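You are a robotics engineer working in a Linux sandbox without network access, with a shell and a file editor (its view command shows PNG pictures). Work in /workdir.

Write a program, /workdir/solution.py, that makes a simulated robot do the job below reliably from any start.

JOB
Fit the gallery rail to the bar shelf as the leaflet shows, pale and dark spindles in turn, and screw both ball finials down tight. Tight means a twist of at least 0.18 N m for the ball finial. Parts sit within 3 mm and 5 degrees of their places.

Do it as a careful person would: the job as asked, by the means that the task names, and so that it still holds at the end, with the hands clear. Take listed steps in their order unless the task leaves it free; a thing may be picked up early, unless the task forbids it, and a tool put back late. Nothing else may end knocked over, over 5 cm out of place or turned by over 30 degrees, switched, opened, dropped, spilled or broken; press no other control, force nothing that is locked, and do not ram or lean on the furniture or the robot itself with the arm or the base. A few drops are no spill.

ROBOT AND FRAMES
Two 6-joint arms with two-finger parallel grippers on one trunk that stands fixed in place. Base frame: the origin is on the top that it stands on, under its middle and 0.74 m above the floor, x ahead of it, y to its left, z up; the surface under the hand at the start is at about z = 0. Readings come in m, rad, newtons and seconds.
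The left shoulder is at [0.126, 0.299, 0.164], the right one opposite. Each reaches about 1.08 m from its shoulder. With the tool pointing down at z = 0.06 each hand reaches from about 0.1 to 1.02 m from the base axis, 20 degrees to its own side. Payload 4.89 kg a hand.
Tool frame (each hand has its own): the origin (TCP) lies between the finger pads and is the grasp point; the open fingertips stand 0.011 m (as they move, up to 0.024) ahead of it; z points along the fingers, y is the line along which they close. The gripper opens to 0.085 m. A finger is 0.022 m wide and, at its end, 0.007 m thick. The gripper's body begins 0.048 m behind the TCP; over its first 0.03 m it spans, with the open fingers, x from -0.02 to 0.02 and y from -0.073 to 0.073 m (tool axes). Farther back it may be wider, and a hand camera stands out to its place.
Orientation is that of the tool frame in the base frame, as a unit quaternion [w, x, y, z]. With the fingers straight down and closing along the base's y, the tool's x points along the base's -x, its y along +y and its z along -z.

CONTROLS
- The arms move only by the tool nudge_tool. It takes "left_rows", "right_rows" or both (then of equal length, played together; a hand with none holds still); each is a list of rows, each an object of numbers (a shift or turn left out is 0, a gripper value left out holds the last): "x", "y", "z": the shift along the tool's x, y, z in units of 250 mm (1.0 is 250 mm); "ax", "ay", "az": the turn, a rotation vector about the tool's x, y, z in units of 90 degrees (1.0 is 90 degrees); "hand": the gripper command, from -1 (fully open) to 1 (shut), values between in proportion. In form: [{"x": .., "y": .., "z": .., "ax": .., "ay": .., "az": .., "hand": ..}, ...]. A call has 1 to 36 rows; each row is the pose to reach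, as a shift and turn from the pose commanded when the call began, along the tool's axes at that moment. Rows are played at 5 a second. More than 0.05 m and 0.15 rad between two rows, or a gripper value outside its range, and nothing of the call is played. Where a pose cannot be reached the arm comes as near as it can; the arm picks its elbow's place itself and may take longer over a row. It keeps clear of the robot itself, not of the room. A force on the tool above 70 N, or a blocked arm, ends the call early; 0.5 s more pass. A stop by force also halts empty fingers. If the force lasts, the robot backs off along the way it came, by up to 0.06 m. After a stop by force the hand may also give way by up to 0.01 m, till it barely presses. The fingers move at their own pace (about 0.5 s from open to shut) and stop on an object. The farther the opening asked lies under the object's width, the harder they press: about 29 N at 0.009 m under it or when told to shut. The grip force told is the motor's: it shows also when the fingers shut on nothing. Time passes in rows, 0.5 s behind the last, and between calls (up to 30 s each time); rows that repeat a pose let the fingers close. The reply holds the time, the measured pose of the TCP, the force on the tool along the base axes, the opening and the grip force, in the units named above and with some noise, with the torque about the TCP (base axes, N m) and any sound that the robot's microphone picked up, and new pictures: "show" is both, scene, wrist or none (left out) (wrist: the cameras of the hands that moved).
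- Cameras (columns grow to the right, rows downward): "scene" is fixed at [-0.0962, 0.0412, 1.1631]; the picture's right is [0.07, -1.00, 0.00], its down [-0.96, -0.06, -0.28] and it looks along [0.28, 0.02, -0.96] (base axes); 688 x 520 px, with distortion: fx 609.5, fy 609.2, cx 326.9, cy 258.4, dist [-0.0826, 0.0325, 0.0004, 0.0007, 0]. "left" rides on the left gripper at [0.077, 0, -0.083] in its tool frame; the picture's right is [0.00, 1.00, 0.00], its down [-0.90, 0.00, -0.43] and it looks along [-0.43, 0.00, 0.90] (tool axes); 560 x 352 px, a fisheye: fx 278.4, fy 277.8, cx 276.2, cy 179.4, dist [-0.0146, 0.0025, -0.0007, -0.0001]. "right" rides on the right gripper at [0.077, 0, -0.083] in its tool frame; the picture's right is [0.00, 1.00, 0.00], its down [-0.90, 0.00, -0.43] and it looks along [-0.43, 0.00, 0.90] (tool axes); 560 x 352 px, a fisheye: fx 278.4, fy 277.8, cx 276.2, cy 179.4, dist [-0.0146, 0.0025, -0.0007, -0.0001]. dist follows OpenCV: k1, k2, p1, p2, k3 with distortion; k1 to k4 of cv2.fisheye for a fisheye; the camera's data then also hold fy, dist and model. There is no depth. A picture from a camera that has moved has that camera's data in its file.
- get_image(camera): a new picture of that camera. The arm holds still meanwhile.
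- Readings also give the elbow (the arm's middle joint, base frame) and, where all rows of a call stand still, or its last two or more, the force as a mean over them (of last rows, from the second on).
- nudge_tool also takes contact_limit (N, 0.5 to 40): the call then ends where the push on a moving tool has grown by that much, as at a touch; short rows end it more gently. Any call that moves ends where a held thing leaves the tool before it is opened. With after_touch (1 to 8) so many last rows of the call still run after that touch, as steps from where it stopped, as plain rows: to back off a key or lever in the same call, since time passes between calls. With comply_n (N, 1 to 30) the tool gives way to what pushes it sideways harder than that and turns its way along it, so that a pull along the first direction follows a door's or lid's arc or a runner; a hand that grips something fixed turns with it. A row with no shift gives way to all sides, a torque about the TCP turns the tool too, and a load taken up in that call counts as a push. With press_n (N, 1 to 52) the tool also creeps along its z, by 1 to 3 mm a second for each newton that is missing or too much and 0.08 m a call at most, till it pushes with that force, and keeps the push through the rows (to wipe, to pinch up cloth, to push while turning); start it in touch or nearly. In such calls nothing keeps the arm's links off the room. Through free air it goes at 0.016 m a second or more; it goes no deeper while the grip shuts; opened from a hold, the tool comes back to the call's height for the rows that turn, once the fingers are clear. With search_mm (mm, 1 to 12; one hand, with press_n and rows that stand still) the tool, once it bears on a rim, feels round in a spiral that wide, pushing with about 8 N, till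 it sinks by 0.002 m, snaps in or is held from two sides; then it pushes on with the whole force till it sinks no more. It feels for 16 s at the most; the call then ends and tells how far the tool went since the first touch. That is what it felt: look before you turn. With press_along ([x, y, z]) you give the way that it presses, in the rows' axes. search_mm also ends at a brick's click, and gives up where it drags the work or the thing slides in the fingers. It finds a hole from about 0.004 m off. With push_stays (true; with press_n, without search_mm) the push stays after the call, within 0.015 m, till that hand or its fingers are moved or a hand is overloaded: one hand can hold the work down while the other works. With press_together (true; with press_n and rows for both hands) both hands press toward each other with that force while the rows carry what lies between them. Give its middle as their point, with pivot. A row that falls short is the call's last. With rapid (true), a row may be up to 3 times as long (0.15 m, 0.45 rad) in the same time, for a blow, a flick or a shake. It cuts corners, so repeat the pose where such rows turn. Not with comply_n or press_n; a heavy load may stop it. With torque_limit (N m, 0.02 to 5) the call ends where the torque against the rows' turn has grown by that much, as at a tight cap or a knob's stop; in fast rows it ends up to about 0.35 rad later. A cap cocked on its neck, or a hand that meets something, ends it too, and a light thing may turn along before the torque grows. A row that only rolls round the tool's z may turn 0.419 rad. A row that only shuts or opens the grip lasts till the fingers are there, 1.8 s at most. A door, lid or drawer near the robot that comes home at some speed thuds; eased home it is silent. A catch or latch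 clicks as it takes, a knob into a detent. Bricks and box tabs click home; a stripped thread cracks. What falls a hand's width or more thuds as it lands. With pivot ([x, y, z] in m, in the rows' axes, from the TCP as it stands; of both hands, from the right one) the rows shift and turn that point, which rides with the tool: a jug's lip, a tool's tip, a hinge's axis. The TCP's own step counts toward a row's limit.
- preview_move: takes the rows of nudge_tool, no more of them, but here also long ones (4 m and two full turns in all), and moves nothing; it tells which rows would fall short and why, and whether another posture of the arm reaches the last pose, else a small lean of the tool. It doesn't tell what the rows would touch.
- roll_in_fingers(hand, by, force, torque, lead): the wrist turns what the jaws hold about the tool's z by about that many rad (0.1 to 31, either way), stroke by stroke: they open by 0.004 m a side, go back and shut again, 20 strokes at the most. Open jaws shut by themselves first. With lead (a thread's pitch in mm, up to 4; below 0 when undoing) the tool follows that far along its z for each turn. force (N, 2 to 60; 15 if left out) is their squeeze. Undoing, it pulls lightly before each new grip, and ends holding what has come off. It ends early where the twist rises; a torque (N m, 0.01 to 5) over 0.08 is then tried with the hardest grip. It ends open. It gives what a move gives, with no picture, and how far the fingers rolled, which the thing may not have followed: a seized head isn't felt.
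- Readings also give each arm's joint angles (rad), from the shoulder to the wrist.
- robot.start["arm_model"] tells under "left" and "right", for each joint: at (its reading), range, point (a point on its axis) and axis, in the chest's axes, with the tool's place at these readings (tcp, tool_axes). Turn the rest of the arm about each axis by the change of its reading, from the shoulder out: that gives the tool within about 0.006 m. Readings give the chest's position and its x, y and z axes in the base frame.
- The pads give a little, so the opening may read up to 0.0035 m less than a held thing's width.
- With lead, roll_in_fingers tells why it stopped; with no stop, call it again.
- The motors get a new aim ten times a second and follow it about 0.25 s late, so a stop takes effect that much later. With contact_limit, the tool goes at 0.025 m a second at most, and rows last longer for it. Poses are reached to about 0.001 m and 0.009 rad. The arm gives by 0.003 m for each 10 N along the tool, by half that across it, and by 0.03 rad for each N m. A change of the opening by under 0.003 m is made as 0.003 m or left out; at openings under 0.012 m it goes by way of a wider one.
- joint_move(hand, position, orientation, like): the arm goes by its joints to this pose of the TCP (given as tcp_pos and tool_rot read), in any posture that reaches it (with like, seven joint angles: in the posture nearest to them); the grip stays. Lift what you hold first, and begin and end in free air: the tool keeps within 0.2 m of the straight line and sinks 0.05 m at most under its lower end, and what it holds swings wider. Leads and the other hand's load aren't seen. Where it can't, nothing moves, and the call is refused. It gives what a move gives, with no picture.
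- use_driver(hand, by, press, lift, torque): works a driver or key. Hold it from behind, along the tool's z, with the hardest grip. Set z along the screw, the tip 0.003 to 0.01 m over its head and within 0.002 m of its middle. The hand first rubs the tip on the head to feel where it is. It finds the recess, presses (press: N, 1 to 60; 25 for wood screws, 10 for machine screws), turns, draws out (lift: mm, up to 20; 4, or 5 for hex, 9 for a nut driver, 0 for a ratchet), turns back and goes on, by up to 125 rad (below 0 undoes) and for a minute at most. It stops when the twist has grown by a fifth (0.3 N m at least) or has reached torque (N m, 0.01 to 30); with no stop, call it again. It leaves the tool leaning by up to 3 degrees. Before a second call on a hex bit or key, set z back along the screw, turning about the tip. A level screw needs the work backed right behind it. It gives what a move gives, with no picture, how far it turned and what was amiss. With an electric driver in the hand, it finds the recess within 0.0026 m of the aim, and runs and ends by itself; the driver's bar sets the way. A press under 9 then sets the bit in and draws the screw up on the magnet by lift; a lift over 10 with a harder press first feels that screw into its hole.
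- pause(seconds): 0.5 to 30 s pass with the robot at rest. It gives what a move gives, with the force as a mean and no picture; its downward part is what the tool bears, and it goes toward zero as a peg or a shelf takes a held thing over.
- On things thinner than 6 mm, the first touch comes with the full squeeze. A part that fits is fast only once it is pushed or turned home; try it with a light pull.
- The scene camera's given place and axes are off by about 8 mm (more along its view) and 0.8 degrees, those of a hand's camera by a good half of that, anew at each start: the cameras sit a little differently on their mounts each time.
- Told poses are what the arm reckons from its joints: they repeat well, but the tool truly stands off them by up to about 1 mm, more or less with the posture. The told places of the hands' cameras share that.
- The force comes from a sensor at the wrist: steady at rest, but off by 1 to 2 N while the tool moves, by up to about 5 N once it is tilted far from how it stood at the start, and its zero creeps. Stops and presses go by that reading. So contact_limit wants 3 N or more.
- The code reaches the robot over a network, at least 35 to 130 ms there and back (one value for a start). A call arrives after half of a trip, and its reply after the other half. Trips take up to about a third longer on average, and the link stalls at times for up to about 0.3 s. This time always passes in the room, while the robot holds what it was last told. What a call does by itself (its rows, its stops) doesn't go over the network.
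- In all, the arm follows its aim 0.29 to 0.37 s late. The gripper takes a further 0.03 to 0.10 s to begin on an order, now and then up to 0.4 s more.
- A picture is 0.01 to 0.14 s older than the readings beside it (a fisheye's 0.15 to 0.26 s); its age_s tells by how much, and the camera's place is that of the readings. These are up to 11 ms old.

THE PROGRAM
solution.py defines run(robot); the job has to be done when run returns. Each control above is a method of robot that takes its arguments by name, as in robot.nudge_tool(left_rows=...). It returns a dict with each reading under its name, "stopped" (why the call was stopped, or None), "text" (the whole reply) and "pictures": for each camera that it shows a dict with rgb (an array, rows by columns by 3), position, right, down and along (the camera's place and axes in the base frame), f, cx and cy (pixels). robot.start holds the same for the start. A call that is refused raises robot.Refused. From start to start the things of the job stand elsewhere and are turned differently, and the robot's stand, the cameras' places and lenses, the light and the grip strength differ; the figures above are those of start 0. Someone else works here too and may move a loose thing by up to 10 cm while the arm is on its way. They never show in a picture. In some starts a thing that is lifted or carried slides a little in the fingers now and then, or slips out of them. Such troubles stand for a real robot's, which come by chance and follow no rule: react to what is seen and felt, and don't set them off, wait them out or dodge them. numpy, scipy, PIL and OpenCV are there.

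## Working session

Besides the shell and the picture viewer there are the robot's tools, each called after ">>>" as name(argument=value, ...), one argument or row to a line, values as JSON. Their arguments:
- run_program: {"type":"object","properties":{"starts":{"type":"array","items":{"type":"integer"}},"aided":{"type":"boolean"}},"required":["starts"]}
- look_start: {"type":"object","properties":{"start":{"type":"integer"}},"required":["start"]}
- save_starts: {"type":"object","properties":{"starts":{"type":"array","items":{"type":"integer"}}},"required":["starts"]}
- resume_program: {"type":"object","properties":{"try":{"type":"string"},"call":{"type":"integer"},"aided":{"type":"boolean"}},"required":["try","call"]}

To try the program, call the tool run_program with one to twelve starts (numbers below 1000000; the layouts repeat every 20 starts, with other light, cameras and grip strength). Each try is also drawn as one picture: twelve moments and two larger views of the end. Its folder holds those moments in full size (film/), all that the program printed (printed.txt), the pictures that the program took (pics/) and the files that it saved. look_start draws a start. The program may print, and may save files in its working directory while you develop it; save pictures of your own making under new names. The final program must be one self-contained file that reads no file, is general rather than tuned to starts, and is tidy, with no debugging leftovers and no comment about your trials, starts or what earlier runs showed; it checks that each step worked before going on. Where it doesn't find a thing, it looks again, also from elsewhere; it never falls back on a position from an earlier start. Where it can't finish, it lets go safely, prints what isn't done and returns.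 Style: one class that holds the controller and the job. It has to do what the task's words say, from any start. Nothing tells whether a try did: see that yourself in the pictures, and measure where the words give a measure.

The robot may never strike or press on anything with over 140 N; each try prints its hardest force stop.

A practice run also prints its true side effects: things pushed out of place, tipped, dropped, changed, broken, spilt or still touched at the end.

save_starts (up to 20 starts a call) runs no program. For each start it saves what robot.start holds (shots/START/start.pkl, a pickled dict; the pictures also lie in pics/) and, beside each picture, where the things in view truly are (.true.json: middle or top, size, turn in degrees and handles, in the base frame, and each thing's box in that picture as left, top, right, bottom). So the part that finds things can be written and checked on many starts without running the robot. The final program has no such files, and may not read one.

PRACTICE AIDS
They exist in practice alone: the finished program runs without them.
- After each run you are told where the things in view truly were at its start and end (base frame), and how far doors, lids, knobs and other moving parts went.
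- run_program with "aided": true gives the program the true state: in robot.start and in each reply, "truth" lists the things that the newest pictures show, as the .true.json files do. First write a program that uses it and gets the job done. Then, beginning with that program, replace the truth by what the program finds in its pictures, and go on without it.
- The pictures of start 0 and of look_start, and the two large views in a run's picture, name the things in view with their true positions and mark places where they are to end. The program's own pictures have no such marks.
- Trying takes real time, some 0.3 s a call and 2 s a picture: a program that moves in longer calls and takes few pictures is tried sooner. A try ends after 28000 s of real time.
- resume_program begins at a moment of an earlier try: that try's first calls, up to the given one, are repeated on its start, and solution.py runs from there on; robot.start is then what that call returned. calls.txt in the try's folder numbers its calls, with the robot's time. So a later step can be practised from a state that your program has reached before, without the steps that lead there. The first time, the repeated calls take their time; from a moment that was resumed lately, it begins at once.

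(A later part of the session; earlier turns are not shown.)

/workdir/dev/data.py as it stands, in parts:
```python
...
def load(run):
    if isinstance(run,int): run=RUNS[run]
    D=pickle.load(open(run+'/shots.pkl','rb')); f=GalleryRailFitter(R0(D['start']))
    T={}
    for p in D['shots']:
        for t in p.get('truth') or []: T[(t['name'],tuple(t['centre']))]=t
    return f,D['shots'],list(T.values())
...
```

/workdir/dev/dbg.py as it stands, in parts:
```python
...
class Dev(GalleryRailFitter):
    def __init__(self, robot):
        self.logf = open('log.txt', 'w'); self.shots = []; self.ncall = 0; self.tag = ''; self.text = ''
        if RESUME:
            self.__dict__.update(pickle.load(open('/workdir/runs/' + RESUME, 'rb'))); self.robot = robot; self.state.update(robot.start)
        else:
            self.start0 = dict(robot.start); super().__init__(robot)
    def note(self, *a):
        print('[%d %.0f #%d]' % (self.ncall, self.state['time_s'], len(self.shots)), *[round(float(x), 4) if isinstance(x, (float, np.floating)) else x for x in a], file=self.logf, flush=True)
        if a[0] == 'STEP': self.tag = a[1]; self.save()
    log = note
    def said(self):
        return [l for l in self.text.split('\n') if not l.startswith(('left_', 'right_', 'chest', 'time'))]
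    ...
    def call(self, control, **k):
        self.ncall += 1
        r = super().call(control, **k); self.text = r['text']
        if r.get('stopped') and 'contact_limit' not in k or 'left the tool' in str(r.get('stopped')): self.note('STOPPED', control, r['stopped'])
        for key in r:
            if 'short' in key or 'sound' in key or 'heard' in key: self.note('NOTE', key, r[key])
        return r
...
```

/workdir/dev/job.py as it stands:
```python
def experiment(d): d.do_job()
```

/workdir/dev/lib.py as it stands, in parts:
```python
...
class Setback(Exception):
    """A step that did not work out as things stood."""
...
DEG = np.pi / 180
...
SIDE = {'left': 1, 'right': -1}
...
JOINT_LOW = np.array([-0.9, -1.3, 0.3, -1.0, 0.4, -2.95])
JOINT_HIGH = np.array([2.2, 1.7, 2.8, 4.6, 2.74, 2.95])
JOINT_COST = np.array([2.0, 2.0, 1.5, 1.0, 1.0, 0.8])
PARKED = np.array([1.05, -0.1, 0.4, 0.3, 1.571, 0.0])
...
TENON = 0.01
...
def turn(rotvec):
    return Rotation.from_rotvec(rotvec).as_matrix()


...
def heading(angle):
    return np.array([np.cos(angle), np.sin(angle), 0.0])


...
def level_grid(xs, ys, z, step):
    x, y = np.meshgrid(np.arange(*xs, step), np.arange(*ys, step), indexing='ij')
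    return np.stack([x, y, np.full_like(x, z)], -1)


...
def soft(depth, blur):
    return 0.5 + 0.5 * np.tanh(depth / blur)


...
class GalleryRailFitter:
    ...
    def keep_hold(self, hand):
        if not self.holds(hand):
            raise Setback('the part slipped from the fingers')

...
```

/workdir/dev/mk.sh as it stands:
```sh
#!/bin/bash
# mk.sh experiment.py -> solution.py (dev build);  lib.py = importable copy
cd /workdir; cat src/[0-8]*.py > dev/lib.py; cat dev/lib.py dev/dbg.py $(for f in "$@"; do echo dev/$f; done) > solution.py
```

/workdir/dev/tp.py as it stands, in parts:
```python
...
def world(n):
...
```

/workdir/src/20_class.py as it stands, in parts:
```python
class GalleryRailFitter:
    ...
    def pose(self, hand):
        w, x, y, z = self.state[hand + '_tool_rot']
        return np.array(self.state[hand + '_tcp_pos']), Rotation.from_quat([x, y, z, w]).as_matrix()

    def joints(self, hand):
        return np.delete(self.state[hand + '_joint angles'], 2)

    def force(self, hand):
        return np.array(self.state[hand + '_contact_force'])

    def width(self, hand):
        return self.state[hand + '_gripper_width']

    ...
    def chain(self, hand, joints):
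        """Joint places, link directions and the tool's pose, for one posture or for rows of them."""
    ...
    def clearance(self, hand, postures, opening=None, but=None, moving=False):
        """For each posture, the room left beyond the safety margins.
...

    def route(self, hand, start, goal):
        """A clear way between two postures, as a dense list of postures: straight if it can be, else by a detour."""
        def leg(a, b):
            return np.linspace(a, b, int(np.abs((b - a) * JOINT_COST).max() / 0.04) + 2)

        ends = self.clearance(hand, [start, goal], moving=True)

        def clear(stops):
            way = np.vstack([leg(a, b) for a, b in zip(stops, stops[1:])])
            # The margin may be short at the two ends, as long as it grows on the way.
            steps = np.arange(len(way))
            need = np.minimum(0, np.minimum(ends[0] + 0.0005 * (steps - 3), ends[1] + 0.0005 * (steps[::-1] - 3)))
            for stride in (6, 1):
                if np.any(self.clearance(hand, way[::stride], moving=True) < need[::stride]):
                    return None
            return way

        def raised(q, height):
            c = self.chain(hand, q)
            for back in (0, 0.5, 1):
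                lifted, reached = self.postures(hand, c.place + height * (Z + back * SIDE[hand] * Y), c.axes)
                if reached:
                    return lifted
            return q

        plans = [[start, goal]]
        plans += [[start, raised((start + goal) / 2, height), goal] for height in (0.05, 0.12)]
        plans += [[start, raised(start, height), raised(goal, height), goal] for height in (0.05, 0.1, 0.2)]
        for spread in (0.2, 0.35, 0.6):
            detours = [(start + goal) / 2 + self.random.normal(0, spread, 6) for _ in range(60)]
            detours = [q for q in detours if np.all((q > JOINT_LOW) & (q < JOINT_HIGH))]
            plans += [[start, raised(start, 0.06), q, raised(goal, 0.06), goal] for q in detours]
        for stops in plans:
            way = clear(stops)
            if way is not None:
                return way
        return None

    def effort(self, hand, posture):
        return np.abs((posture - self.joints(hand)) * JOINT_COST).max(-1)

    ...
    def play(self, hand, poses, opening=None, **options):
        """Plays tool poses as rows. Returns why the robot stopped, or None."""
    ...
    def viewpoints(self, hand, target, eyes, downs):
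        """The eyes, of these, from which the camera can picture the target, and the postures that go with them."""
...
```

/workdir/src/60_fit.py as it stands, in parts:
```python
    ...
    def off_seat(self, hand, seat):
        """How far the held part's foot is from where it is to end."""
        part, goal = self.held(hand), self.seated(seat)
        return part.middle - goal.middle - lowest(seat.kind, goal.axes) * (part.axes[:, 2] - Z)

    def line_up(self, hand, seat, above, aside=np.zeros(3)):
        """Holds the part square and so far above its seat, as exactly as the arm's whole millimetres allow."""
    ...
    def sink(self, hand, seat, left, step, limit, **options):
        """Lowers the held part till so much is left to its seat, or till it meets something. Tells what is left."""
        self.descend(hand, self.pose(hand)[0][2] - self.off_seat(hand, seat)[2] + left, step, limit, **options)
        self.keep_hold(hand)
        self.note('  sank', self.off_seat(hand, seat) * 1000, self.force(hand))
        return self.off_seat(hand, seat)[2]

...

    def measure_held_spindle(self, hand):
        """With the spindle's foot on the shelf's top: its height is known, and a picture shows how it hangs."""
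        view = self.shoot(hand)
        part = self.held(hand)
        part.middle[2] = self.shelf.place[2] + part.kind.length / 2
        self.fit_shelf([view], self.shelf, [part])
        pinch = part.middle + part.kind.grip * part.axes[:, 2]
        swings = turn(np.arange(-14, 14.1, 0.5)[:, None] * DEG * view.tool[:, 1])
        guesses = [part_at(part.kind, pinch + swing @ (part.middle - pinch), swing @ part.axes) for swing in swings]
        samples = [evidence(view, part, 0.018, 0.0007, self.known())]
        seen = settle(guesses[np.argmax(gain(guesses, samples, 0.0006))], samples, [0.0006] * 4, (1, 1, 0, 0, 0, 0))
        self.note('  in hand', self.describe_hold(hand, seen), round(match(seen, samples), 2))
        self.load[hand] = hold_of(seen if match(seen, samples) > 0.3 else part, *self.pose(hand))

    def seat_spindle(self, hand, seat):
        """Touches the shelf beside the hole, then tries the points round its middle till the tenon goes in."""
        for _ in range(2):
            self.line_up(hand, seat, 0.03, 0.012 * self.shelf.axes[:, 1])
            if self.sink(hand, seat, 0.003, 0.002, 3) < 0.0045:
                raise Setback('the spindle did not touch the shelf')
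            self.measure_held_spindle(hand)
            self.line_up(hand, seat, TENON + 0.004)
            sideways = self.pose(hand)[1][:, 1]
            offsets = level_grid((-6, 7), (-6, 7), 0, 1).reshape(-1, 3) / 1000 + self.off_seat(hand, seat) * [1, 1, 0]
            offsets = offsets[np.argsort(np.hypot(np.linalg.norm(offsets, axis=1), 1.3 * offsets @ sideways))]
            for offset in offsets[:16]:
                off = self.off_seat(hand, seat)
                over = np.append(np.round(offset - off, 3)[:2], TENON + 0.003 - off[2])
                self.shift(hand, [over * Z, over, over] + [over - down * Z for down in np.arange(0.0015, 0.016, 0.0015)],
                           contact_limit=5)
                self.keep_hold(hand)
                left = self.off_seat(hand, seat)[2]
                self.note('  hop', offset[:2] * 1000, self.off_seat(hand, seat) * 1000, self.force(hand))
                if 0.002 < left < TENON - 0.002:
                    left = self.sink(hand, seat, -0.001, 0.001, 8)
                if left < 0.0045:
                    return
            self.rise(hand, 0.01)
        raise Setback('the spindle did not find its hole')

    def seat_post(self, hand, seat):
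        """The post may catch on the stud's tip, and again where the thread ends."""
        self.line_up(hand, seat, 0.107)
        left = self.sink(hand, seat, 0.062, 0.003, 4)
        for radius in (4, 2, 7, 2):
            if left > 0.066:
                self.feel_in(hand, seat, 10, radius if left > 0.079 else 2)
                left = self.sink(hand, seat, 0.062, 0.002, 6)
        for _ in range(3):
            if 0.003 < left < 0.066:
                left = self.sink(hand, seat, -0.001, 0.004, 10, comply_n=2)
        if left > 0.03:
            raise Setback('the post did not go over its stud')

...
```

View /workdir/v/a.png

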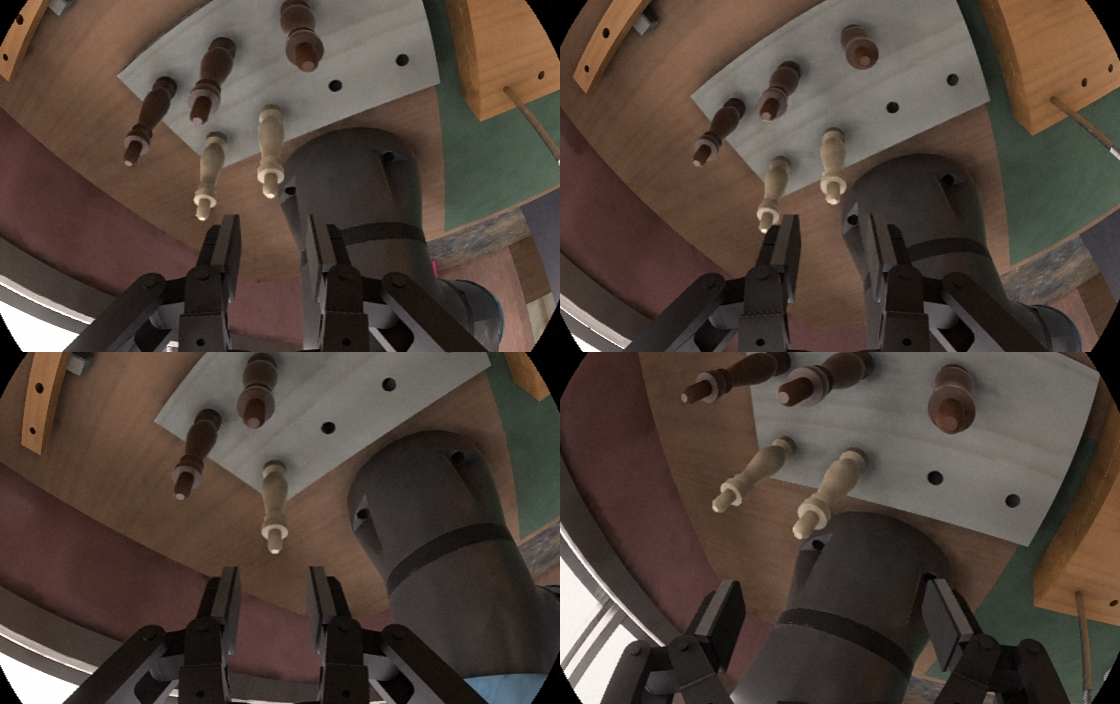

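```bash
cd /workdir && python - <<'E'
import re
p='src/60_fit.py'; s=open(p).read()
a=s.index("    def measure_held_spindle"); b=s.index("    def seat_post")
s=s[:a]+'''    def seat_spindle(self, hand, seat):
        """Touches the shelf beside the hole, then tries the likeliest points one by one till the tenon goes in.

        A spindle can only have slid or swung between the pads, so the search is long that way and narrow across.
        """
        self.line_up(hand, seat, 0.032, 0.012 * self.shelf.axes[:, 1])
        left = self.sink(hand, seat, 0.003, 0.002, 3)
        if left < 0.0045:
            raise Setback('the spindle did not touch the shelf')
        self.load[hand].middle += (TENON - left) * self.pose(hand)[1][2]
        self.line_up(hand, seat, TENON + 0.003)
        origin, axes = self.aim[hand]
        off = self.off_seat(hand, seat)
        holes, hops = (level_grid((-0.008, 0.0081), (-0.008, 0.0081), 0, step).reshape(-1, 3) for step in (0.0004, 0.001))
        across, along = holes @ axes[:, 1], holes @ np.cross(axes[:, 1], Z)
        belief = (1 + (across / 0.0012) ** 2) ** -2.5 / (1 + (along / 0.0012) ** 2)
        catches = 0.85 * soft(0.0008 - np.linalg.norm((hops + off)[:, None, :2] - holes[:, :2], axis=-1), 0.0004)
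        for _ in range(30):
            best = np.argmax(catches @ belief)
            belief *= 1 - catches[best]
            over, down = origin + hops[best], origin + hops[best] - np.round(off[2] - TENON + 0.003, 3) * Z
            places = [np.append(self.aim[hand][0][:2], origin[2]), over, over, (over + down) / 2, down, down]
            self.play(hand, [(place, axes) for place in places])
            self.aim[hand] = (down, axes)
            self.keep_hold(hand)
            self.note('  hop', (hops[best] + off)[:2] * 1000, self.off_seat(hand, seat) * 1000, self.force(hand))
            if self.off_seat(hand, seat)[2] < TENON - 0.0016:
                self.aim[hand] = self.pose(hand)
                if self.sink(hand, seat, -0.002, 0.0015, 8) < 0.005:
                    return
        raise Setback('the spindle did not find its hole')

'''+s[b:]
open(p,'w').write(s)

p='src/20_class.py'; s=open(p).read()
a=s.index("    def route("); b=s.index("    def effort")
s=s[:a]+'''    def route(self, hand, start, goal):
        """A clear way between two postures, as a dense list of postures: straight if it can be, else by detours."""
        def leg(a, b):
            return np.linspace(a, b, int(np.abs((b - a) * JOINT_COST).max() / 0.04) + 2)

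        def room(postures):
            return self.clearance(hand, postures, moving=True)

        def clear(a, b):
            # The margin may be short at the two ends, as long as it grows on the way.
            way = leg(a, b)
            need = np.min([np.minimum(margin + 0.0125 * (np.abs((way - end) * JOINT_COST).max(1) - 0.12), 0)
                           for end, margin in zip((start, goal), ends)], 0)
            return all(np.all(room(way[::stride]) >= need[::stride]) for stride in (5, 1))

        def escapes(end, count):
            """Postures with room round them that can be reached straight from an end."""
            c = self.chain(hand, end)
            shifts = np.vstack([[0.05 * Z, 0.12 * Z], self.random.uniform([-0.1, -0.2, 0.02], [0.2, 0.2, 0.25], (count, 3))])
            turns = turn(self.random.normal(0, 0.015 * count, shifts.shape) * shifts[:, :1].any(1, keepdims=True))
            postures, reached = self.postures(hand, c.place + shifts, turns @ c.axes)
            postures = postures[reached]
            return [end] + [q for q in postures[room(postures) > 0] if clear(end, q)]

        ends = room([start, goal])
        if clear(start, goal):
            return leg(start, goal)
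        for count in (6, 25, 50):
            plans = [np.array([start, a, b, goal]) for a, b in product(escapes(start, count), escapes(goal, count))]
            plans.sort(key=lambda stops: np.abs(np.diff(stops, axis=0) * JOINT_COST).max(1).sum())
            for stops in plans[:6 * count]:
                if clear(*stops[1:3]):
                    return np.vstack([leg(a, b) for a, b in zip(stops, stops[1:])])
        return None

'''+s[b:]
open(p,'w').write(s)

p='dev/dbg.py'; s=open(p).read()
s=s.replace("self.logf = open('log.txt', 'w');","self.logf = open('log.txt', 'w'); self.callf = open('allcalls.txt', 'w');")
s=s.replace("""        if r.get('stopped') and 'contact""","""        h = k.get('hand') or k.get('camera') or ('left' if 'left_rows' in k else 'right')
        print(self.ncall, round(self.state['time_s'], 1), control, h, len(k.get(h + '_rows', [])), {a: b for a, b in k.items() if 'rows' not in a and a not in ('hand', 'camera')},
              np.array(self.state[h + '_tcp_pos']) * 1000, self.force(h), np.array(self.state[h + '_moment']) * 100, self.width(h), self.joints(h) / DEG, r.get('stopped'), [l for l in self.said() if 'joints allow' not in l and l != 'taken'], file=self.callf, flush=True)
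        if r.get('stopped') and 'contact""")
s=s.replace("    def note(self, *a):\n","    def note(self, *a):\n        if a[0] == '  rejected' and 'dark' in a[1] and float(a[1].split(' m')[1][:4]) < .4: return\n")
open(p,'w').write(s)
E
dev/mk.sh job.py; cd dev; cat tp.py | head -30; cat > t2.py <<'E'
from data import *
import time
from tp import world
f=world(9)
if isinstance(f,tuple): f=f[0]
f.unseen=[]
f.note=print
for a,b in [([1.5,-4,133,92.2,114,18.6],[26,-16.4,150.7,104.1,129.3,-67.9]),([1.5,-4,133,92.2,114,18.6],[-44.9,-33.3,140.9,84.5,93.7,-132.1]),([21.6,-22.8,152.5,103.1,131.3,-73.2],[3.8,-18.6,137.4,75.3,76.9,-166.5]),([21.6,-22.8,152.5,103.1,131.3,-73.2],[44.7,-2.1,124.4,78.4,100.8,169.])]:
    a,b=np.array(a)*DEG,np.array(b)*DEG
    t=time.time(); w=f.route('left',a,b); print(f.clearance('left',[a,b],moving=True), None if w is None else len(w), time.time()-t)
E
python t2.py
```

```text
# offline planner test on the survey data
from data import *
import time,sys
class P(GalleryRailFitter):
    def note(s,*a): pass
    def describe(s,p): return ''
import data; data.GalleryRailFitter=P
def world(n):
    f,S,T=load(n)
    for hand in SIDE:
        f.shelf=f.spot_shelf(views(f,S,'over',hand)[0]); f.calibrate(hand,views(f,S,'over cal',hand),f.shelf); f.shelf_level[hand]=.034
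    for s in f.seats: s.along*=np.sign(f.shelf.axes[1,0])
    t=[t for t in T if 'leaflet' in t['name']][0]; ax=turn(t['yaw']*DEG*Z); L=ax@turn(-LEAFLET_LEAN*X)
    f.leaflet=box(np.array(t['centre'])*[1,1,0]-.0965*ax[:,1]+L@[0,.08,.143],L,[.44,.172,.3]); f.unseen=[]
    for tags,st in (('parts',STRETCHES[0]),('spin rail',STRETCHES[1])):
        V=views(f,S,tags); c=np.append(st[1],.02)
        if tags!='parts': f.detect_rail(V,c,st[2])
        for k in ((POST,FINIAL) if tags=='parts' else (PALE,DARK)): f.detect_turned(k,V,c,st[2],f.missing(k))
        f.map_clutter(V,c,st[2])
    for h in SIDE: f.state[h+'_joint angles']=np.insert(PARKED,2,0)
    return f
if __name__=='__main__':
  for n in map(int,sys.argv[1:]):
    f=world(n); f.hand='right'; s='%d n%d'%(n,len(f.loose)); t0=time.time(); tm=0
    for seat in f.seats:
        s+=' '+seat.kind.name.split()[-1][0].upper()
        for it in range(4):
            parts=[p for p in f.loose if p.kind is seat.kind]
            if not parts: s+=' NONE'; break
            part=min(parts,key=lambda p:(p is not getattr(f,'last',None),p.middle[1]*(1 if seat.kind in(PALE,DARK) else -1))); t1=time.time()
[ 0.018  -0.0044] 63 0.051651716232299805
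[0.018  0.0054] None 0.4165964126586914
[-0.0174  0.0025] 34 0.007009983062744141
[-0.0174  0.018 ] 86 0.009184122085571289
```

```bash
cd /workdir/dev && cat >> t2.py <<'E'
a,b=np.array([1.5,-4,133,92.2,114,18.6])*DEG,np.array([-44.9,-33.3,140.9,84.5,93.7,-132.1])*DEG
w=np.linspace(a,b,15); print(f.clearance('left',w,moving=True)*1000); print(f.chain('left',w).place*1000)
f.idle['right']=[]; print(f.clearance('left',w,moving=True)*1000)
f.mast=[]; print(f.clearance('left',w,moving=True)*1000)
f.bounds=[]; print(f.clearance('left',w,moving=True)*1000)
f.obstacles=lambda but=None:[]; print(f.clearance('left',w,moving=True)*1000)
E
python t2.py | tail -n +5
```

```text
[ 18.      18.      17.3536  10.1331   3.4406  -2.5361  -7.5616 -11.3633 -13.67   -14.2807 -13.1368 -10.3461  -6.1397  -0.7952   5.4235]
[[281.6295 378.6145 104.3447]
 [277.4796 385.6727 108.3716]
 [273.283  392.073  112.1435]
 [269.1143 397.8408 115.6643]
 [265.044  403.0091 118.9383]
 [261.1377 407.618  121.9703]
 [257.4553 411.7142 124.7653]
 [254.0508 415.3503 127.3289]
 [250.9711 418.5842 129.6668]
 [248.2561 421.4781 131.7853]
 [245.9379 424.098  133.6907]
 [244.0409 426.5128 135.39  ]
 [242.5811 428.793  136.8901]
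 [241.5662 431.0105 138.1985]
 [240.9958 433.2375 139.3226]]
[ 18.      18.      17.3536  10.1331   3.4406  -2.5361  -7.5616 -11.3633 -13.67   -14.2807 -13.1368 -10.3461  -6.1397  -0.7952   5.4235]
[ 18.      18.      17.3536  10.1331   3.4406  -2.5361  -7.5616 -11.3633 -13.67   -14.2807 -13.1368 -10.3461  -6.1397  -0.7952   5.4235]
[ 18.      18.      17.3536  10.1331   3.4406  -2.5361  -7.5616 -11.3633 -13.67   -14.2807 -13.1368 -10.3461  -6.1397  -0.7952   5.4235]
[18.     18.     18.     18.     18.     18.     18.     18.     18.     18.     18.     18.     18.     17.74   15.5703]
```

```bash
cd /workdir && python - <<'E'
p='src/20_class.py'; s=open(p).read()
a=s.index("        def escapes("); b=s.index("    def effort")
s=s[:a]+'''        def steps_from(posture):
            """A few postures to go on to: the hand straight up, and some turns of the joints that don't lower it."""
            c = self.chain(hand, posture)
            raised, reached = self.postures(hand, c.place + np.outer((0.06, 0.14), Z), np.array([c.axes] * 2))
            near = posture + self.random.normal(0, 0.45, (40, 6)) / JOINT_COST
            near = near[np.all((near > JOINT_LOW) & (near < JOINT_HIGH), 1)]
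            steps = np.vstack([raised[reached], near[self.chain(hand, near).place[:, 2] > min(c.place[2], 0.2)]])
            return [step for step in steps[room(steps) > 0][:4] if clear(posture, step)] if len(steps) else []

        ends = room([start, goal])
        ways, tried = ([[start]], [[goal]]), set()
        for _ in range(40):
            pairs = [(i, j) for i, j in product(*(range(len(side)) for side in ways)) if (i, j) not in tried]
            plans = {(i, j): np.array(ways[0][i] + ways[1][j][::-1]) for i, j in pairs}
            for i, j in sorted(pairs, key=lambda pair: np.abs(np.diff(plans[pair], axis=0) * JOINT_COST).max(1).sum())[:12]:
                tried.add((i, j))
                if clear(ways[0][i][-1], ways[1][j][-1]):
                    return np.vstack([leg(a, b) for a, b in zip(plans[i, j], plans[i, j][1:])])
            for side in ways:
                way = side[self.random.integers(len(side))]
                side += [way + [step] for step in steps_from(way[-1])]
        return None

'''+s[b:]
open(p,'w').write(s)
E
dev/mk.sh job.py; cd dev; cat > t2.py <<'E'
from data import *
import time
from tp import world
f=world(9)
f.note=print
rng=np.random.default_rng(1)
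for hand in SIDE:
    P=[]
    for c in ([.2,.43,.03],[.27,-.2,.03],[.15,.2,.05],[.38,.4,.03]):
        around=[heading(a*DEG) for a in range(0,360,30)]; c=np.array(c)
        e,q=f.viewpoints(hand,c,[c+.15*(np.cos(l)*Z+np.sin(l)*o) for l in(.35,.7) for o in around],around); P+=list(q[rng.permutation(len(q))[:15]])
    P+=[PARKED]*5
    R=[]
    for k in range(80):
        a,b=(P[i] for i in rng.integers(len(P),size=2))
        t=time.time(); w=f.route(hand,a,b); R.append((time.time()-t, np.nan if w is None else len(w)/(np.abs((a-b)*JOINT_COST).max()/.04+2)))
    R=np.array(R); print(hand,len(P),np.isnan(R[:,1]).sum(),np.percentile(R[:,0],[50,90,100]),np.nanpercentile(R[:,1],[50,75,90,100]))
E
python t2.py
```

```text
left 50 7 [0.0083 0.0593 5.2042] [0.9956 0.9995 1.0733 1.1923]
right 50 0 [0.0076 0.0511 0.1315] [0.993  0.9998 1.2052 1.5115]
```

>>> run_program(
  starts=[9,10,13],
  aided=true,
)

```text
start 9: the program ran to its end; ended at 1435 s after 531 calls; force stops 0; side effects: none; picture: runs/022_start9/film.png
truly, at the start (base frame, m): bar shelf middle [0.205, 0.094, 0.06], turned -88.0 degrees; pale spindle middle [0.19, 0.49, 0.053], turned -90.0 degrees; dark spindle middle [0.25, 0.49, 0.053], turned -90.0 degrees; pale spindle middle [0.19, 0.44, 0.053], turned -90.0 degrees; dark spindle middle [0.25, 0.44, 0.053], turned -90.0 degrees; pale spindle middle [0.19, 0.39, 0.053], turned -90.0 degrees; dark spindle middle [0.25, 0.39, 0.053], turned -90.0 degrees; pale spindle middle [0.19, 0.34, 0.053], turned -90.0 degrees; end post middle [0.27, -0.18, 0.039], turned 9.0 degrees; end post middle [0.259, -0.267, 0.039], turned -94.0 degrees; hand rail middle [0.381, 0.412, 0.021], turned -86.0 degrees; ball finial middle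 [0.171, -0.155, 0.022], turned 130.0 degrees; ball finial middle [0.293, -0.143, 0.017], turned -11.0 degrees; gallery rail leaflet middle [0.503, -0.275, 0.133], turned -92.0 degrees; rail rest middle [0.381, 0.412, 0.007], turned -86.0 degrees
truly, at the end (base frame, m): bar shelf middle [0.203, 0.094, 0.06], turned -89.0 degrees; pale spindle middle [0.146, 0.219, 0.066], turned -76.0 degrees; dark spindle middle [0.148, 0.093, 0.066], turned 92.0 degrees; pale spindle middle [0.147, 0.135, 0.066], turned -16.0 degrees; dark spindle middle [0.146, 0.177, 0.066], turned 145.0 degrees; pale spindle middle [0.149, 0.052, 0.066], turned -1.0 degrees; dark spindle middle [0.15, 0.009, 0.066], turned -136.0 degrees; pale spindle middle [0.152, -0.032, 0.066], turned -135.0 degrees; end post middle [0.152, -0.075, 0.064], turned 4.0 degrees; end post middle [0.145, 0.261, 0.064], turned 146.0 degrees; hand rail middle [0.149, 0.094, 0.101], turned -89.0 degrees; ball finial middle [0.429, -0.04, 0.013], turned -95.0 degrees; ball finial middle [0.152, -0.075, 0.125], turned -34.0 degrees
Stopped: no way was found to take the ball finial. Not done: ball finial.

start 10: the program ran to its end; ended at 1270 s after 436 calls; force stops 0; side effects: none; picture: runs/022_start10/film.png
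truly, at the start (base frame, m): bar shelf middle [0.18, 0.083, 0.06], turned -94.0 degrees; pale spindle middle [0.208, 0.492, 0.053], turned -91.0 degrees; dark spindle middle [0.268, 0.491, 0.053], turned -91.0 degrees; pale spindle middle [0.207, 0.442, 0.053], turned -91.0 degrees; dark spindle middle [0.267, 0.441, 0.053], turned -91.0 degrees; pale spindle middle [0.206, 0.392, 0.053], turned -91.0 degrees; dark spindle middle [0.266, 0.391, 0.053], turned -91.0 degrees; pale spindle middle [0.205, 0.342, 0.053], turned -91.0 degrees; end post middle [0.248, -0.196, 0.039], turned 0.0 degrees; end post middle [0.269, -0.277, 0.039], turned 56.0 degrees; hand rail middle [0.36, 0.338, 0.021], turned -100.0 degrees; ball finial middle [0.168, -0.267, 0.022], turned -71.0 degrees; ball finial middle [0.3, -0.198, 0.013], turned -14.0 degrees; gallery rail leaflet middle [0.522, -0.286, 0.133], turned -91.0 degrees; rail rest middle [0.36, 0.338, 0.007], turned -100.0 degrees; spindle block middle [0.237, 0.416, 0.011], turned -91.0 degrees
truly, at the end (base frame, m): bar shelf middle [0.175, 0.084, 0.06], turned -95.0 degrees; dark spindle middle [0.12, 0.089, 0.066], turned 54.0 degrees; pale spindle middle [0.116, 0.047, 0.066], turned -167.0 degrees; dark spindle middle [0.113, 0.005, 0.066], turned 13.0 degrees; pale spindle middle [0.109, -0.037, 0.066], turned 88.0 degrees; end post middle [0.105, -0.078, 0.064], turned 79.0 degrees; hand rail middle [0.121, 0.088, 0.101], turned -95.0 degrees; ball finial middle [0.105, -0.078, 0.125], turned 146.0 degrees; ball finial middle [0.136, 0.256, 0.125], turned -140.0 degrees

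start 13: the program ran to its end; ended at 1290 s after 451 calls; force stops 0; side effects: none; picture: runs/022_start13/film.png
truly, at the start (base frame, m): bar shelf middle [0.227, 0.041, 0.06], turned -92.0 degrees; pale spindle middle [0.24, 0.44, 0.053], turned -90.0 degrees; dark spindle middle [0.3, 0.44, 0.053], turned -90.0 degrees; pale spindle middle [0.24, 0.39, 0.053], turned -90.0 degrees; dark spindle middle [0.3, 0.39, 0.053], turned -90.0 degrees; pale spindle middle [0.24, 0.34, 0.053], turned -90.0 degrees; dark spindle middle [0.3, 0.34, 0.053], turned -90.0 degrees; pale spindle middle [0.24, 0.29, 0.053], turned -90.0 degrees; end post middle [0.307, -0.191, 0.039], turned 45.0 degrees; end post middle [0.313, -0.234, 0.039], turned 96.0 degrees; hand rail middle [0.427, 0.374, 0.021], turned -106.0 degrees; ball finial middle [0.253, -0.233, 0.022], turned 104.0 degrees; ball finial middle [0.279, -0.346, 0.013], turned -100.0 degrees; gallery rail leaflet middle [0.564, -0.256, 0.133], turned -92.0 degrees; rail rest middle [0.427, 0.374, 0.007], turned -106.0 degrees; peg board middle [0.269, -0.255, 0.012], turned -90.0 degrees
truly, at the end (base frame, m): bar shelf middle [0.219, 0.041, 0.06], turned -92.0 degrees; pale spindle middle [0.169, 0.169, 0.066], turned -33.0 degrees; dark spindle middle [0.164, 0.043, 0.066], turned 135.0 degrees; pale spindle middle [0.165, 0.085, 0.066], turned -120.0 degrees; dark spindle middle [0.16, -0.041, 0.066], turned 123.0 degrees; pale spindle middle [0.162, 0.001, 0.066], turned 14.0 degrees; dark spindle middle [0.167, 0.127, 0.066], turned -70.0 degrees; pale spindle middle [0.159, -0.083, 0.066], turned -151.0 degrees; end post middle [0.157, -0.125, 0.064], turned 61.0 degrees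; end post middle [0.17, 0.211, 0.064], turned -42.0 degrees; hand rail middle [0.164, 0.042, 0.101], turned -92.0 degrees; ball finial middle [0.157, -0.125, 0.125], turned 169.0 degrees; ball finial middle [0.17, 0.211, 0.125], turned 26.0 degrees
```

```bash
cd /workdir && awk '/STEP end post/{f=1} f' runs/022_start13/log.txt | grep -v "seat pale\|seat dark" | cut -c1-330
```

```text
[258 526 #73] STEP end post 0.168 1
[266 550 #76]   found end post [ 306.4 -189.9   39.7] t0 m0.76 err[-0.6  1.1  0.7] tilt 0
[266 550 #76] move left lean -0 open 40 cost 0.0/0.1 to seat [ 167.1 -124.6   64.4] t0
[268 553 #77]   still 0.77
[270 557 #77]   gripped 0.0228 [0.  1.  1.1] [-0.1  0.5 -0.3]
[273 561 #78] shelf 0.94 [0.7 0.4 0. ] -0.32
[275 563 #78]   lined up [ -0.2   0.3 107.4] 0.1
[276 567 #78]   sank [ 0.6  0.4 74.3] [-0.5  0.8  1. ]
[277 575 #78] STOPPED nudge_tool stopped in row 5 (left hand): it sank and bears again, or is held from two sides; the commanded pose is now the measured one
[277 575 #78]   felt [ 0.   0.1 -0.2] [-0.2  0.4  1.2] ["left joints allow a turn about the tool's z of: [5.411, -0.524]", 'the left tool went since the first touch: [-0.0007, -0.0001, -0.0746]', 'stopped in row 5 (left hand): it sank and bears again, or is held from two sides; the commanded pose is now the measured one']
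[277 575 #78]   sank [ 0.   0.1 -0.2] [-0.2  0.4  1.2]
[281 582 #79] shelf 0.97 [-1.2 -0.   0. ] 0.17
[287 591 #82]   closer 0.69
[293 600 #85]   closer 0.78
[299 611 #88]   closer 0.61
[299 611 #88]   seat end post 0.168 0.77
[299 611 #88] STEP end post -0.168 1
[305 625 #91]   found end post [ 312.6 -233.3   39.4] t0 m0.89 err[-0.4  0.7  0.4] tilt 0
[305 625 #91] move left lean -0 open 40 cost 0.0/1.1 to seat [177.4 211.6  64.4] t0
[307 628 #92]   still 0.86
[309 632 #92]   gripped 0.0228 [-0.1  0.8  0.7] [0.3 0.4 0. ]
[312 642 #93] shelf 0.97 [-2.1  0.3  0. ] -0.1
[314 644 #93]   lined up [  0.3  -0.1 107.1] 0.2
[315 647 #93]   sank [-0.5  0.3 83.7] [-0.4  0.8 -0.4]
[316 660 #93]   felt [ 0.3 -0.2 13.9] [ 1.4 -4.1  1.9] ["left joints allow a turn about the tool's z of: [5.236, -0.698]"]
[316 660 #93]   sank [ 0.3 -0.2 13.9] [ 1.4 -4.1  1.9]
[317 661 #93]   sank [-0.   1.4 -0.6] [ 0.8 -2.7  3.7]
[321 669 #94] shelf 0.98 [0.8 0.3 0. ] -0.0
[327 678 #97]   closer 0.69
[333 690 #100]   closer 0.64
[333 690 #100]   seat end post -0.168 0.55
[333 690 #100] STEP hand rail -0.0 1
[340 715 #103]   found hand rail [428.8 379.1  21.1] t0 m0.82 err[1.8 5.1 0.1] tilt 0
[340 715 #103] move right lean -0 open 42 cost 0.0/0.3 to seat [170.5  44.3 101.4] t0
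[342 718 #104]   still 0.83
[344 722 #104]   gripped 0.0239 [-0.3 -0.7  2.3] [-1.5  0.1 -0.8]
[347 728 #105] shelf 0.78 [ 1.6 -0.3 -0. ] 0.16
[347 728 #105]   rail in hand [-5.2 -0.1  1.   0.   0.1  0.1] 0.76
[348 729 #105]   lined up [ 0.   0.2 40.3] 0.2
[349 732 #105]   sank [-0.1  0.  24.7] [-0.3 -2.4  2.5]
[350 738 #105] STOPPED nudge_tool stopped in row 5 (right hand): it sank and bears again, or is held from two sides; the commanded pose is now the measured one
[350 738 #105]   felt [ 0.4 -1.6  0.2] [0.1 0.8 1.1] ["right joints allow a turn about the tool's z of: [3.491, -2.443]", 'the right tool went since the first touch: [0.0002, -0.0011, -0.0142]', 'stopped in row 5 (right hand): it sank and bears again, or is held from two sides; the commanded pose is now the measured one']
[351 738 #106]   rail in hand [-0.2  0.3  0.  -1.1 -0.1  0.2] 0.96
[355 746 #107] shelf 0.92 [ 0.4 -0.1  0. ] 0.19
[355 746 #107]   seat hand rail -0.0 0.76
[355 746 #107] STEP ball finial 0.168 1
[363 775 #110]   found ball finial [ 251.6 -232.2   22.1] t76 m0.89 err[-1.4  0.8  0.1] tilt 78
[363 775 #110] move left lean 35 open 45 cost 0.7/2.5 to bench [400.  60.  17.] t0
[365 781 #111]   still 0.78
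[367 786 #111]   gripped 0.0276 [ 1.3  2.1 -0.5] [-0.5  0.   0.2]
[371 797 #111]   set down [-0.2 -0.   2.1] [-1.2  0.3 -0.1]
[373 800 #111] STEP ball finial 0.168 2
[379 816 #114]   found ball finial [401.4  59.   17. ] t0 m0.82 err[-0.6  0.   0. ] tilt 0
[379 816 #114] move left lean -0 open 45 cost 0.0/0.1 to seat [ 167.7 -124.1  125.4] t0
[381 819 #115]   still 0.76
[383 824 #115]   gripped 0.0276 [-0.3  1.1  0.6] [-0.5 -0.1 -0. ]
[386 829 #116] shelf 0.91 [0.4 0.3 0. ] -0.62
[388 832 #116]   lined up [-0.2  0.3 28.5] 0.1
[389 835 #116]   sank [-0.5  0.2  5.7] [-0.1 -0.3 -1.8]
[393 842 #117] shelf 0.98 [-1.3  0.2  0. ] 0.2
[393 842 #117]   seat ball finial 0.168 0.72
[393 842 #117] STEP ball finial 0.168 3
[395 845 #118] shelf 0.71 [-3.4  0.   0. ] -1.2
[398 892 #118]   rolled [-7.8 -0.  -2.2] ['fingers rolled: 12.566', 'strokes: 5'] None
[399 944 #118]   rolled [-7.6  0.1 -4.5] ['fingers rolled: 12.566', 'strokes: 5'] None
[400 1014 #118] STOPPED roll_in_fingers the twist at the wrist rose to the torque asked for
[400 1014 #118]   rolled [-8.4  0.1 -6. ] ['fingers rolled: 11.746', 'strokes: 7', 'stopped: the twist at the wrist rose to the torque asked for'] the twist at the wrist rose to the torque asked for
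[401 1015 #118] STEP ball finial -0.168 1
[407 1029 #121]   found ball finial [ 277.7 -346.2   13.8] t80 m0.86 err[-1.3 -0.2  0.8] tilt 81
[407 1029 #121] move left lean 45 open 37 cost 1.6/4.1 to bench [400. 120.  17.] t0
[409 1032 #122]   still 0.72
[412 1037 #122]   gripped 0.0272 [1.4 2.2 4.3] [1.4 0.2 2.4]
[416 1050 #122]   set down [-0.3  0.4  0.7] [-0.2  1.  -0.5]
[418 1053 #122] STEP ball finial -0.168 2
[426 1078 #125]   found ball finial [400.5 121.1  17.2] t0 m0.81 err[0.5 0.1 0.2] tilt 0
[426 1078 #125] move right lean -0 open 45 cost 0.0/0.1 to seat [177.9 212.1 125.4] t0
[428 1081 #126]   still 0.77
[430 1086 #126]   gripped 0.0276 [ 0.3 -0.7  1. ] [ 0.7 -0.4  0.5]
[433 1091 #127] shelf 0.7 [-2.2  0.7 -0. ] -0.02
[435 1094 #127]   lined up [-0.2 -0.3 28.1] 0.3
[436 1096 #127]   sank [-0.2 -0.2 10.1] [-1.2 -1.4  2.6]
[437 1102 #127] STOPPED nudge_tool stopped in row 5 (right hand): it sank and bears again, or is held from two sides; the commanded pose is now the measured one
[437 1102 #127]   felt [-0.4 -1.1  5.6] [-1.  -2.3  2. ] ["right joints allow a turn about the tool's z of: [1.222, -4.712]", 'the right tool went since the first touch: [0.0001, -0.0009, -0.0002]', 'stopped in row 5 (right hand): it sank and bears again, or is held from two sides; the commanded pose is now the measured one']
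[441 1108 #128] shelf 0.97 [ 0.9 -1.6  0. ] 0.12
[441 1108 #128]   seat ball finial -0.168 0.66
[441 1108 #128] STEP ball finial -0.168 3
[443 1111 #129] shelf 0.69 [-2.9  0.5  0. ] 0.71
[446 1166 #129]   rolled [-4.8  0.1 -2.8] ['fingers rolled: 12.566', 'strokes: 5'] None
[447 1217 #129]   rolled [-5.6 -0.1 -4.5] ['fingers rolled: 12.566', 'strokes: 5'] None
[448 1270 #129]   rolled [-6.4 -0.3 -6.6] ['fingers rolled: 12.566', 'strokes: 5'] None
[449 1283 #129] STOPPED roll_in_fingers the twist at the wrist rose to the torque asked for
[449 1283 #129]   rolled [-6.3 -0.4 -6.5] ['fingers rolled: 0.14', 'strokes: 2', 'stopped: the twist at the wrist rose to the torque asked for'] the twist at the wrist rose to the torque asked for
[451 1290 #129] real 1579.1325
```

```bash
cd /workdir && awk '/STEP ball finial -0.168 1/{f=1} f' runs/022_start9/log.txt | grep -v "seat pale\|seat dark" | cut -c1-200 | head -40; for r in 9 10 13; do echo == $r; grep -c "hop" runs/022_start$r/log.txt; grep "SETBACK\|NOT ARR\|STOPPED" runs/022_start$r/log.txt | grep -v "sank and bears\|no way was" | cut -c1-180; done
```

```text
[400 1046 #121] STEP ball finial -0.168 1
[406 1060 #124]   found ball finial [ 170.9 -155.3   21.9] t79 m0.89 err[-0.1 -0.3 -0.1] tilt 81
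[406 1060 #124] move left lean -45 open 45 cost 0.8/2.9 to bench [400.  60.  17.] t0
[408 1066 #125]   still 0.82
[410 1070 #125]   gripped 0.0272 [-0.6 -0.1  0.6] [0.5 0.2 0.6]
[413 1079 #125] STOPPED nudge_tool stopped in row 10 (left hand): the held thing left the tool; the commanded pose is now the measured one
[414 1083 #125] SETBACK the part slipped from the fingers
[414 1083 #125] STEP ball finial -0.168 2
[419 1093 #126] shelf 0.98 [-0.5  1.4  0. ] -0.43
[419 1093 #126]   seat ball finial -0.168 0.0
[425 1102 #129]   closer -0.0
[431 1112 #132]   found ball finial [429.8 -41.4  12.1] t78 m0.90 err[ 0.8 -1.4 -0.9] tilt 81
[437 1130 #135]   found ball finial [429.7 -40.6  12.6] t78 m0.89 err[ 0.7 -0.6 -0.4] tilt 81
[437 1130 #135] SETBACK no way was found to take the ball finial
[437 1130 #135] STEP ball finial -0.168 3
[445 1158 #138]   found ball finial [429.7 -40.7  12.5] t77 m0.90 err[ 0.7 -0.7 -0.5] tilt 81
[445 1158 #138] SETBACK no way was found to take the ball finial
[445 1158 #138] STEP ball finial -0.168 4
[453 1182 #141]   found ball finial [429.7 -40.7  12.5] t78 m0.90 err[ 0.7 -0.7 -0.5] tilt 81
[453 1182 #141] SETBACK no way was found to take the ball finial
[453 1182 #141] STEP ball finial -0.168 5
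[460 1206 #144]   found ball finial [429.7 -40.7  12.7] t78 m0.90 err[ 0.7 -0.7 -0.3] tilt 81
[460 1206 #144] SETBACK no way was found to take the ball finial
[460 1206 #144] STEP ball finial -0.168 6
[468 1234 #147]   found ball finial [429.5 -40.6  12.7] t78 m0.90 err[ 0.5 -0.6 -0.3] tilt 81
[468 1234 #147] SETBACK no way was found to take the ball finial
[468 1234 #147] STEP ball finial -0.168 7
[476 1259 #150]   found ball finial [429.6 -40.7  12.5] t78 m0.90 err[ 0.6 -0.7 -0.5] tilt 81
[476 1259 #150] SETBACK no way was found to take the ball finial
[476 1259 #150] STEP ball finial -0.168 8
[484 1284 #153]   found ball finial [429.6 -40.7  12.6] t78 m0.90 err[ 0.6 -0.7 -0.4] tilt 81
[484 1284 #153] SETBACK no way was found to take the ball finial
[484 1284 #153] STEP ball finial -0.168 9
[492 1309 #156]   found ball finial [429.7 -40.8  12.5] t78 m0.90 err[ 0.7 -0.8 -0.5] tilt 81
[492 1309 #156] SETBACK no way was found to take the ball finial
[492 1309 #156] STEP ball finial -0.168 10
[499 1331 #159]   found ball finial [429.6 -40.7  12.6] t78 m0.90 err[ 0.6 -0.7 -0.4] tilt 81
[499 1331 #159] SETBACK no way was found to take the ball finial
[499 1331 #159] STEP ball finial -0.168 11
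[507 1355 #162]   found ball finial [429.6 -40.7  12.4] t78 m0.90 err[ 0.6 -0.7 -0.6] tilt 81
== 9
27
[101 226 #34] SETBACK the fingers stopped 10 mm short of the pale spindle
[204 434 #58] SETBACK the dark spindle was not where it had been
[399 1044 #121] STOPPED roll_in_fingers the twist at the wrist rose to the torque asked for
[413 1079 #125] STOPPED nudge_tool stopped in row 10 (left hand): the held thing left the tool; the commanded pose is now the measured one
[414 1083 #125] SETBACK the part slipped from the fingers
== 10
10
[387 993 #121] STOPPED roll_in_fingers the twist at the wrist rose to the torque asked for
[434 1263 #132] STOPPED roll_in_fingers the twist at the wrist rose to the torque asked for
== 13
29
[400 1014 #118] STOPPED roll_in_fingers the twist at the wrist rose to the torque asked for
[449 1283 #129] STOPPED roll_in_fingers the twist at the wrist rose to the torque asked for
```

```bash
cd /workdir && for r in 9 10 13; do echo == $r; awk '/STEP end post/{exit} /  move |^.* move /{printf "\n%s %s %s %s %s: ", $1,$5,$6,$7,$4} /hop/{n++; l=$0} /sank/{sub(/.*sank /,""); sub(/\] .*/,"]"); printf " hops %d %s;", n, $0; n=0}' runs/022_start$r/log.txt; done; grep "hop" runs/022_start13/log.txt | head -24 | cut -c1-120
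```

```text
== 9

[48 right lean -0 move:  hops 0 [12.2 -0.2  9.8]; hops 1 [ 0.3  0.6 -0.2];
[70 right lean -12 move:  hops 0 [12.4  0.9  9.8]; hops 3 [ 0.   1.  -0.1];
[97 right lean -25 move: 
[108 right lean -12 move:  hops 0 [11.7  0.9  9.6]; hops 1 [-0.3  0.2 -0.1];
[132 right lean -25 move:  hops 0 [11.5  0.8  9.2]; hops 18 [-4.9  3.5 -0.3];
[174 right lean -0 move:  hops 0 [11.5  0.3  9.3]; hops 1 [0.1 0.5 0. ];
[211 right lean -12 move:  hops 0 [11.9  0.2  8.8]; hops 1 [0.1 0.3 0.1];
[240 right lean -55 move:  hops 0 [11.3 -0.1 10. ]; hops 2 [-0.4 -1.2  0.3];== 10

[49 right lean -12 move:  hops 0 [11.6 -1.2  9.5]; hops 1 [-0.3  0.  -0.1];
[73 right lean -0 move:  hops 0 [11.4 -1.3  8.3]; hops 1 [-0.1 -0.2 -0. ];
[97 right lean -12 move:  hops 0 [11.9 -0.9  8.5]; hops 1 [-0.1 -0.  -0.2];
[119 right lean -25 move:  hops 0 [11.6 -0.2  9.4]; hops 1 [-0.1 -0.2 -0. ];
[142 right lean -0 move:  hops 0 [12.1 -0.6  9. ]; hops 4 [-0.4 -0.4 -0. ];
[170 right lean 25 move:  hops 0 [11.9 -1.1  9.2]; hops 1 [-0.3 -0.4  0.1];
[220 right lean -12 move:  hops 0 [10.8 -0.6  9.7]; hops 1 [0.2 0.1 0.1];== 13

[48 right lean -0 move:  hops 0 [12.1 -0.7  9.9]; hops 1 [-0.5  0.2 -0.1];
[71 right lean -0 move:  hops 0 [12.  -1.3  9.4]; hops 1 [ 0.1  0.4 -0.2];
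[93 right lean -0 move:  hops 0 [12.7 -0.   9.6]; hops 1 [ 0.8  0.6 -0. ];
[118 right lean -12 move:  hops 0 [11.6 -0.3 10.7]; hops 4 [ 1.  -1.1  0.1];
[143 right lean -12 move:  hops 0 [11.9  0.5  9.3]; hops 20 [-0.1  6.8  1.4];
[186 right lean -12 move:  hops 0 [12.6 -0.6  9.8]; hops 1 [ 0.2  0.4 -0. ];
[240 right lean -0 move:  hops 0 [12.  -0.3  8.7]; hops 1 [-0.1 -0.9  0.2];[60 133 #23]   hop [0.1 0.5] [-0.4  0.1  7.2] [ 2.3 -0.2  1. ]
[82 178 #29]   hop [-0.3 -0.1] [-0.2  0.1  6.8] [-0.2  0.1  0.2]
[107 224 #35]   hop [-0.   0.5] [0.6 0.4 7.2] [-0.2 -0.6  0.2]
[129 275 #41]   hop [ 0.2 -0.4] [ 0.3 -0.4  9. ] [ 0.  -1.7  5.1]
[130 277 #41]   hop [-0.8  0.6] [-1.4  0.9 10.3] [-0.9 -2.5  8.3]
[131 279 #41]   hop [0.2 0.6] [-0.2  0.8  9.8] [-0.8 -1.2  8.2]
[132 281 #41]   hop [ 1.2 -1.4] [ 1.3 -1.2  7. ] [-0.6  0.5  0.7]
[156 329 #47]   hop [-0.1  0.5] [-0.2  1.3  9.7] [-1.2 -0.2  8.7]
[157 331 #47]   hop [-0.1 -0.5] [-0.9  0.4  9.7] [-2.3  0.1  7.7]
[158 333 #47]   hop [-0.1  1.5] [-0.5  2.4  9.2] [-1.8  0.2  8.2]
[159 334 #47]   hop [-0.1 -1.5] [-0.5 -0.4  9.5] [-1.2 -0.2  8.3]
[160 336 #47]   hop [0.9 0.5] [0.9 1.1 9.4] [-1.5 -0.6  7.2]
[161 338 #47]   hop [ 0.9 -0.5] [0.5 0.3 9.4] [-0.4 -1.2  7.7]
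[162 340 #47]   hop [-0.1  2.5] [-0.2  3.1  9.2] [-1.2 -0.5  7.3]
[163 342 #47]   hop [-0.1 -2.5] [-0.2 -1.7  9.5] [-0.9  0.6  9. ]
[164 344 #47]   hop [-1.1  0.5] [-1.2  1.3  9.3] [-1.5 -0.5  7.5]
[165 346 #47]   hop [-1.1 -0.5] [-1.4  0.2  9.4] [-1.2  0.1  6.9]
[166 348 #47]   hop [-0.1  3.5] [-0.1  4.3  8.7] [-0.8 -0.9  6.2]
[167 350 #47]   hop [-0.1 -3.5] [-0.3 -3.   9.2] [-0.1 -0.7  6. ]
[168 352 #47]   hop [0.9 1.5] [0.8 2.2 9.1] [-0.1 -0.1  6.9]
[169 354 #47]   hop [ 0.9 -1.5] [ 0.7 -1.2  9.2] [-0.7 -0.6  7.1]
[170 356 #47]   hop [-0.1  4.5] [-0.   5.2  8.4] [-0.5 -0.3  6.3]
[171 358 #47]   hop [-0.1 -4.5] [-0.1 -4.1  9.2] [-0.2 -1.   5.5]
[172 360 #47]   hop [-0.1  0.5] [-0.5  1.2  9.1] [-0.6 -1.7  6.1]
```

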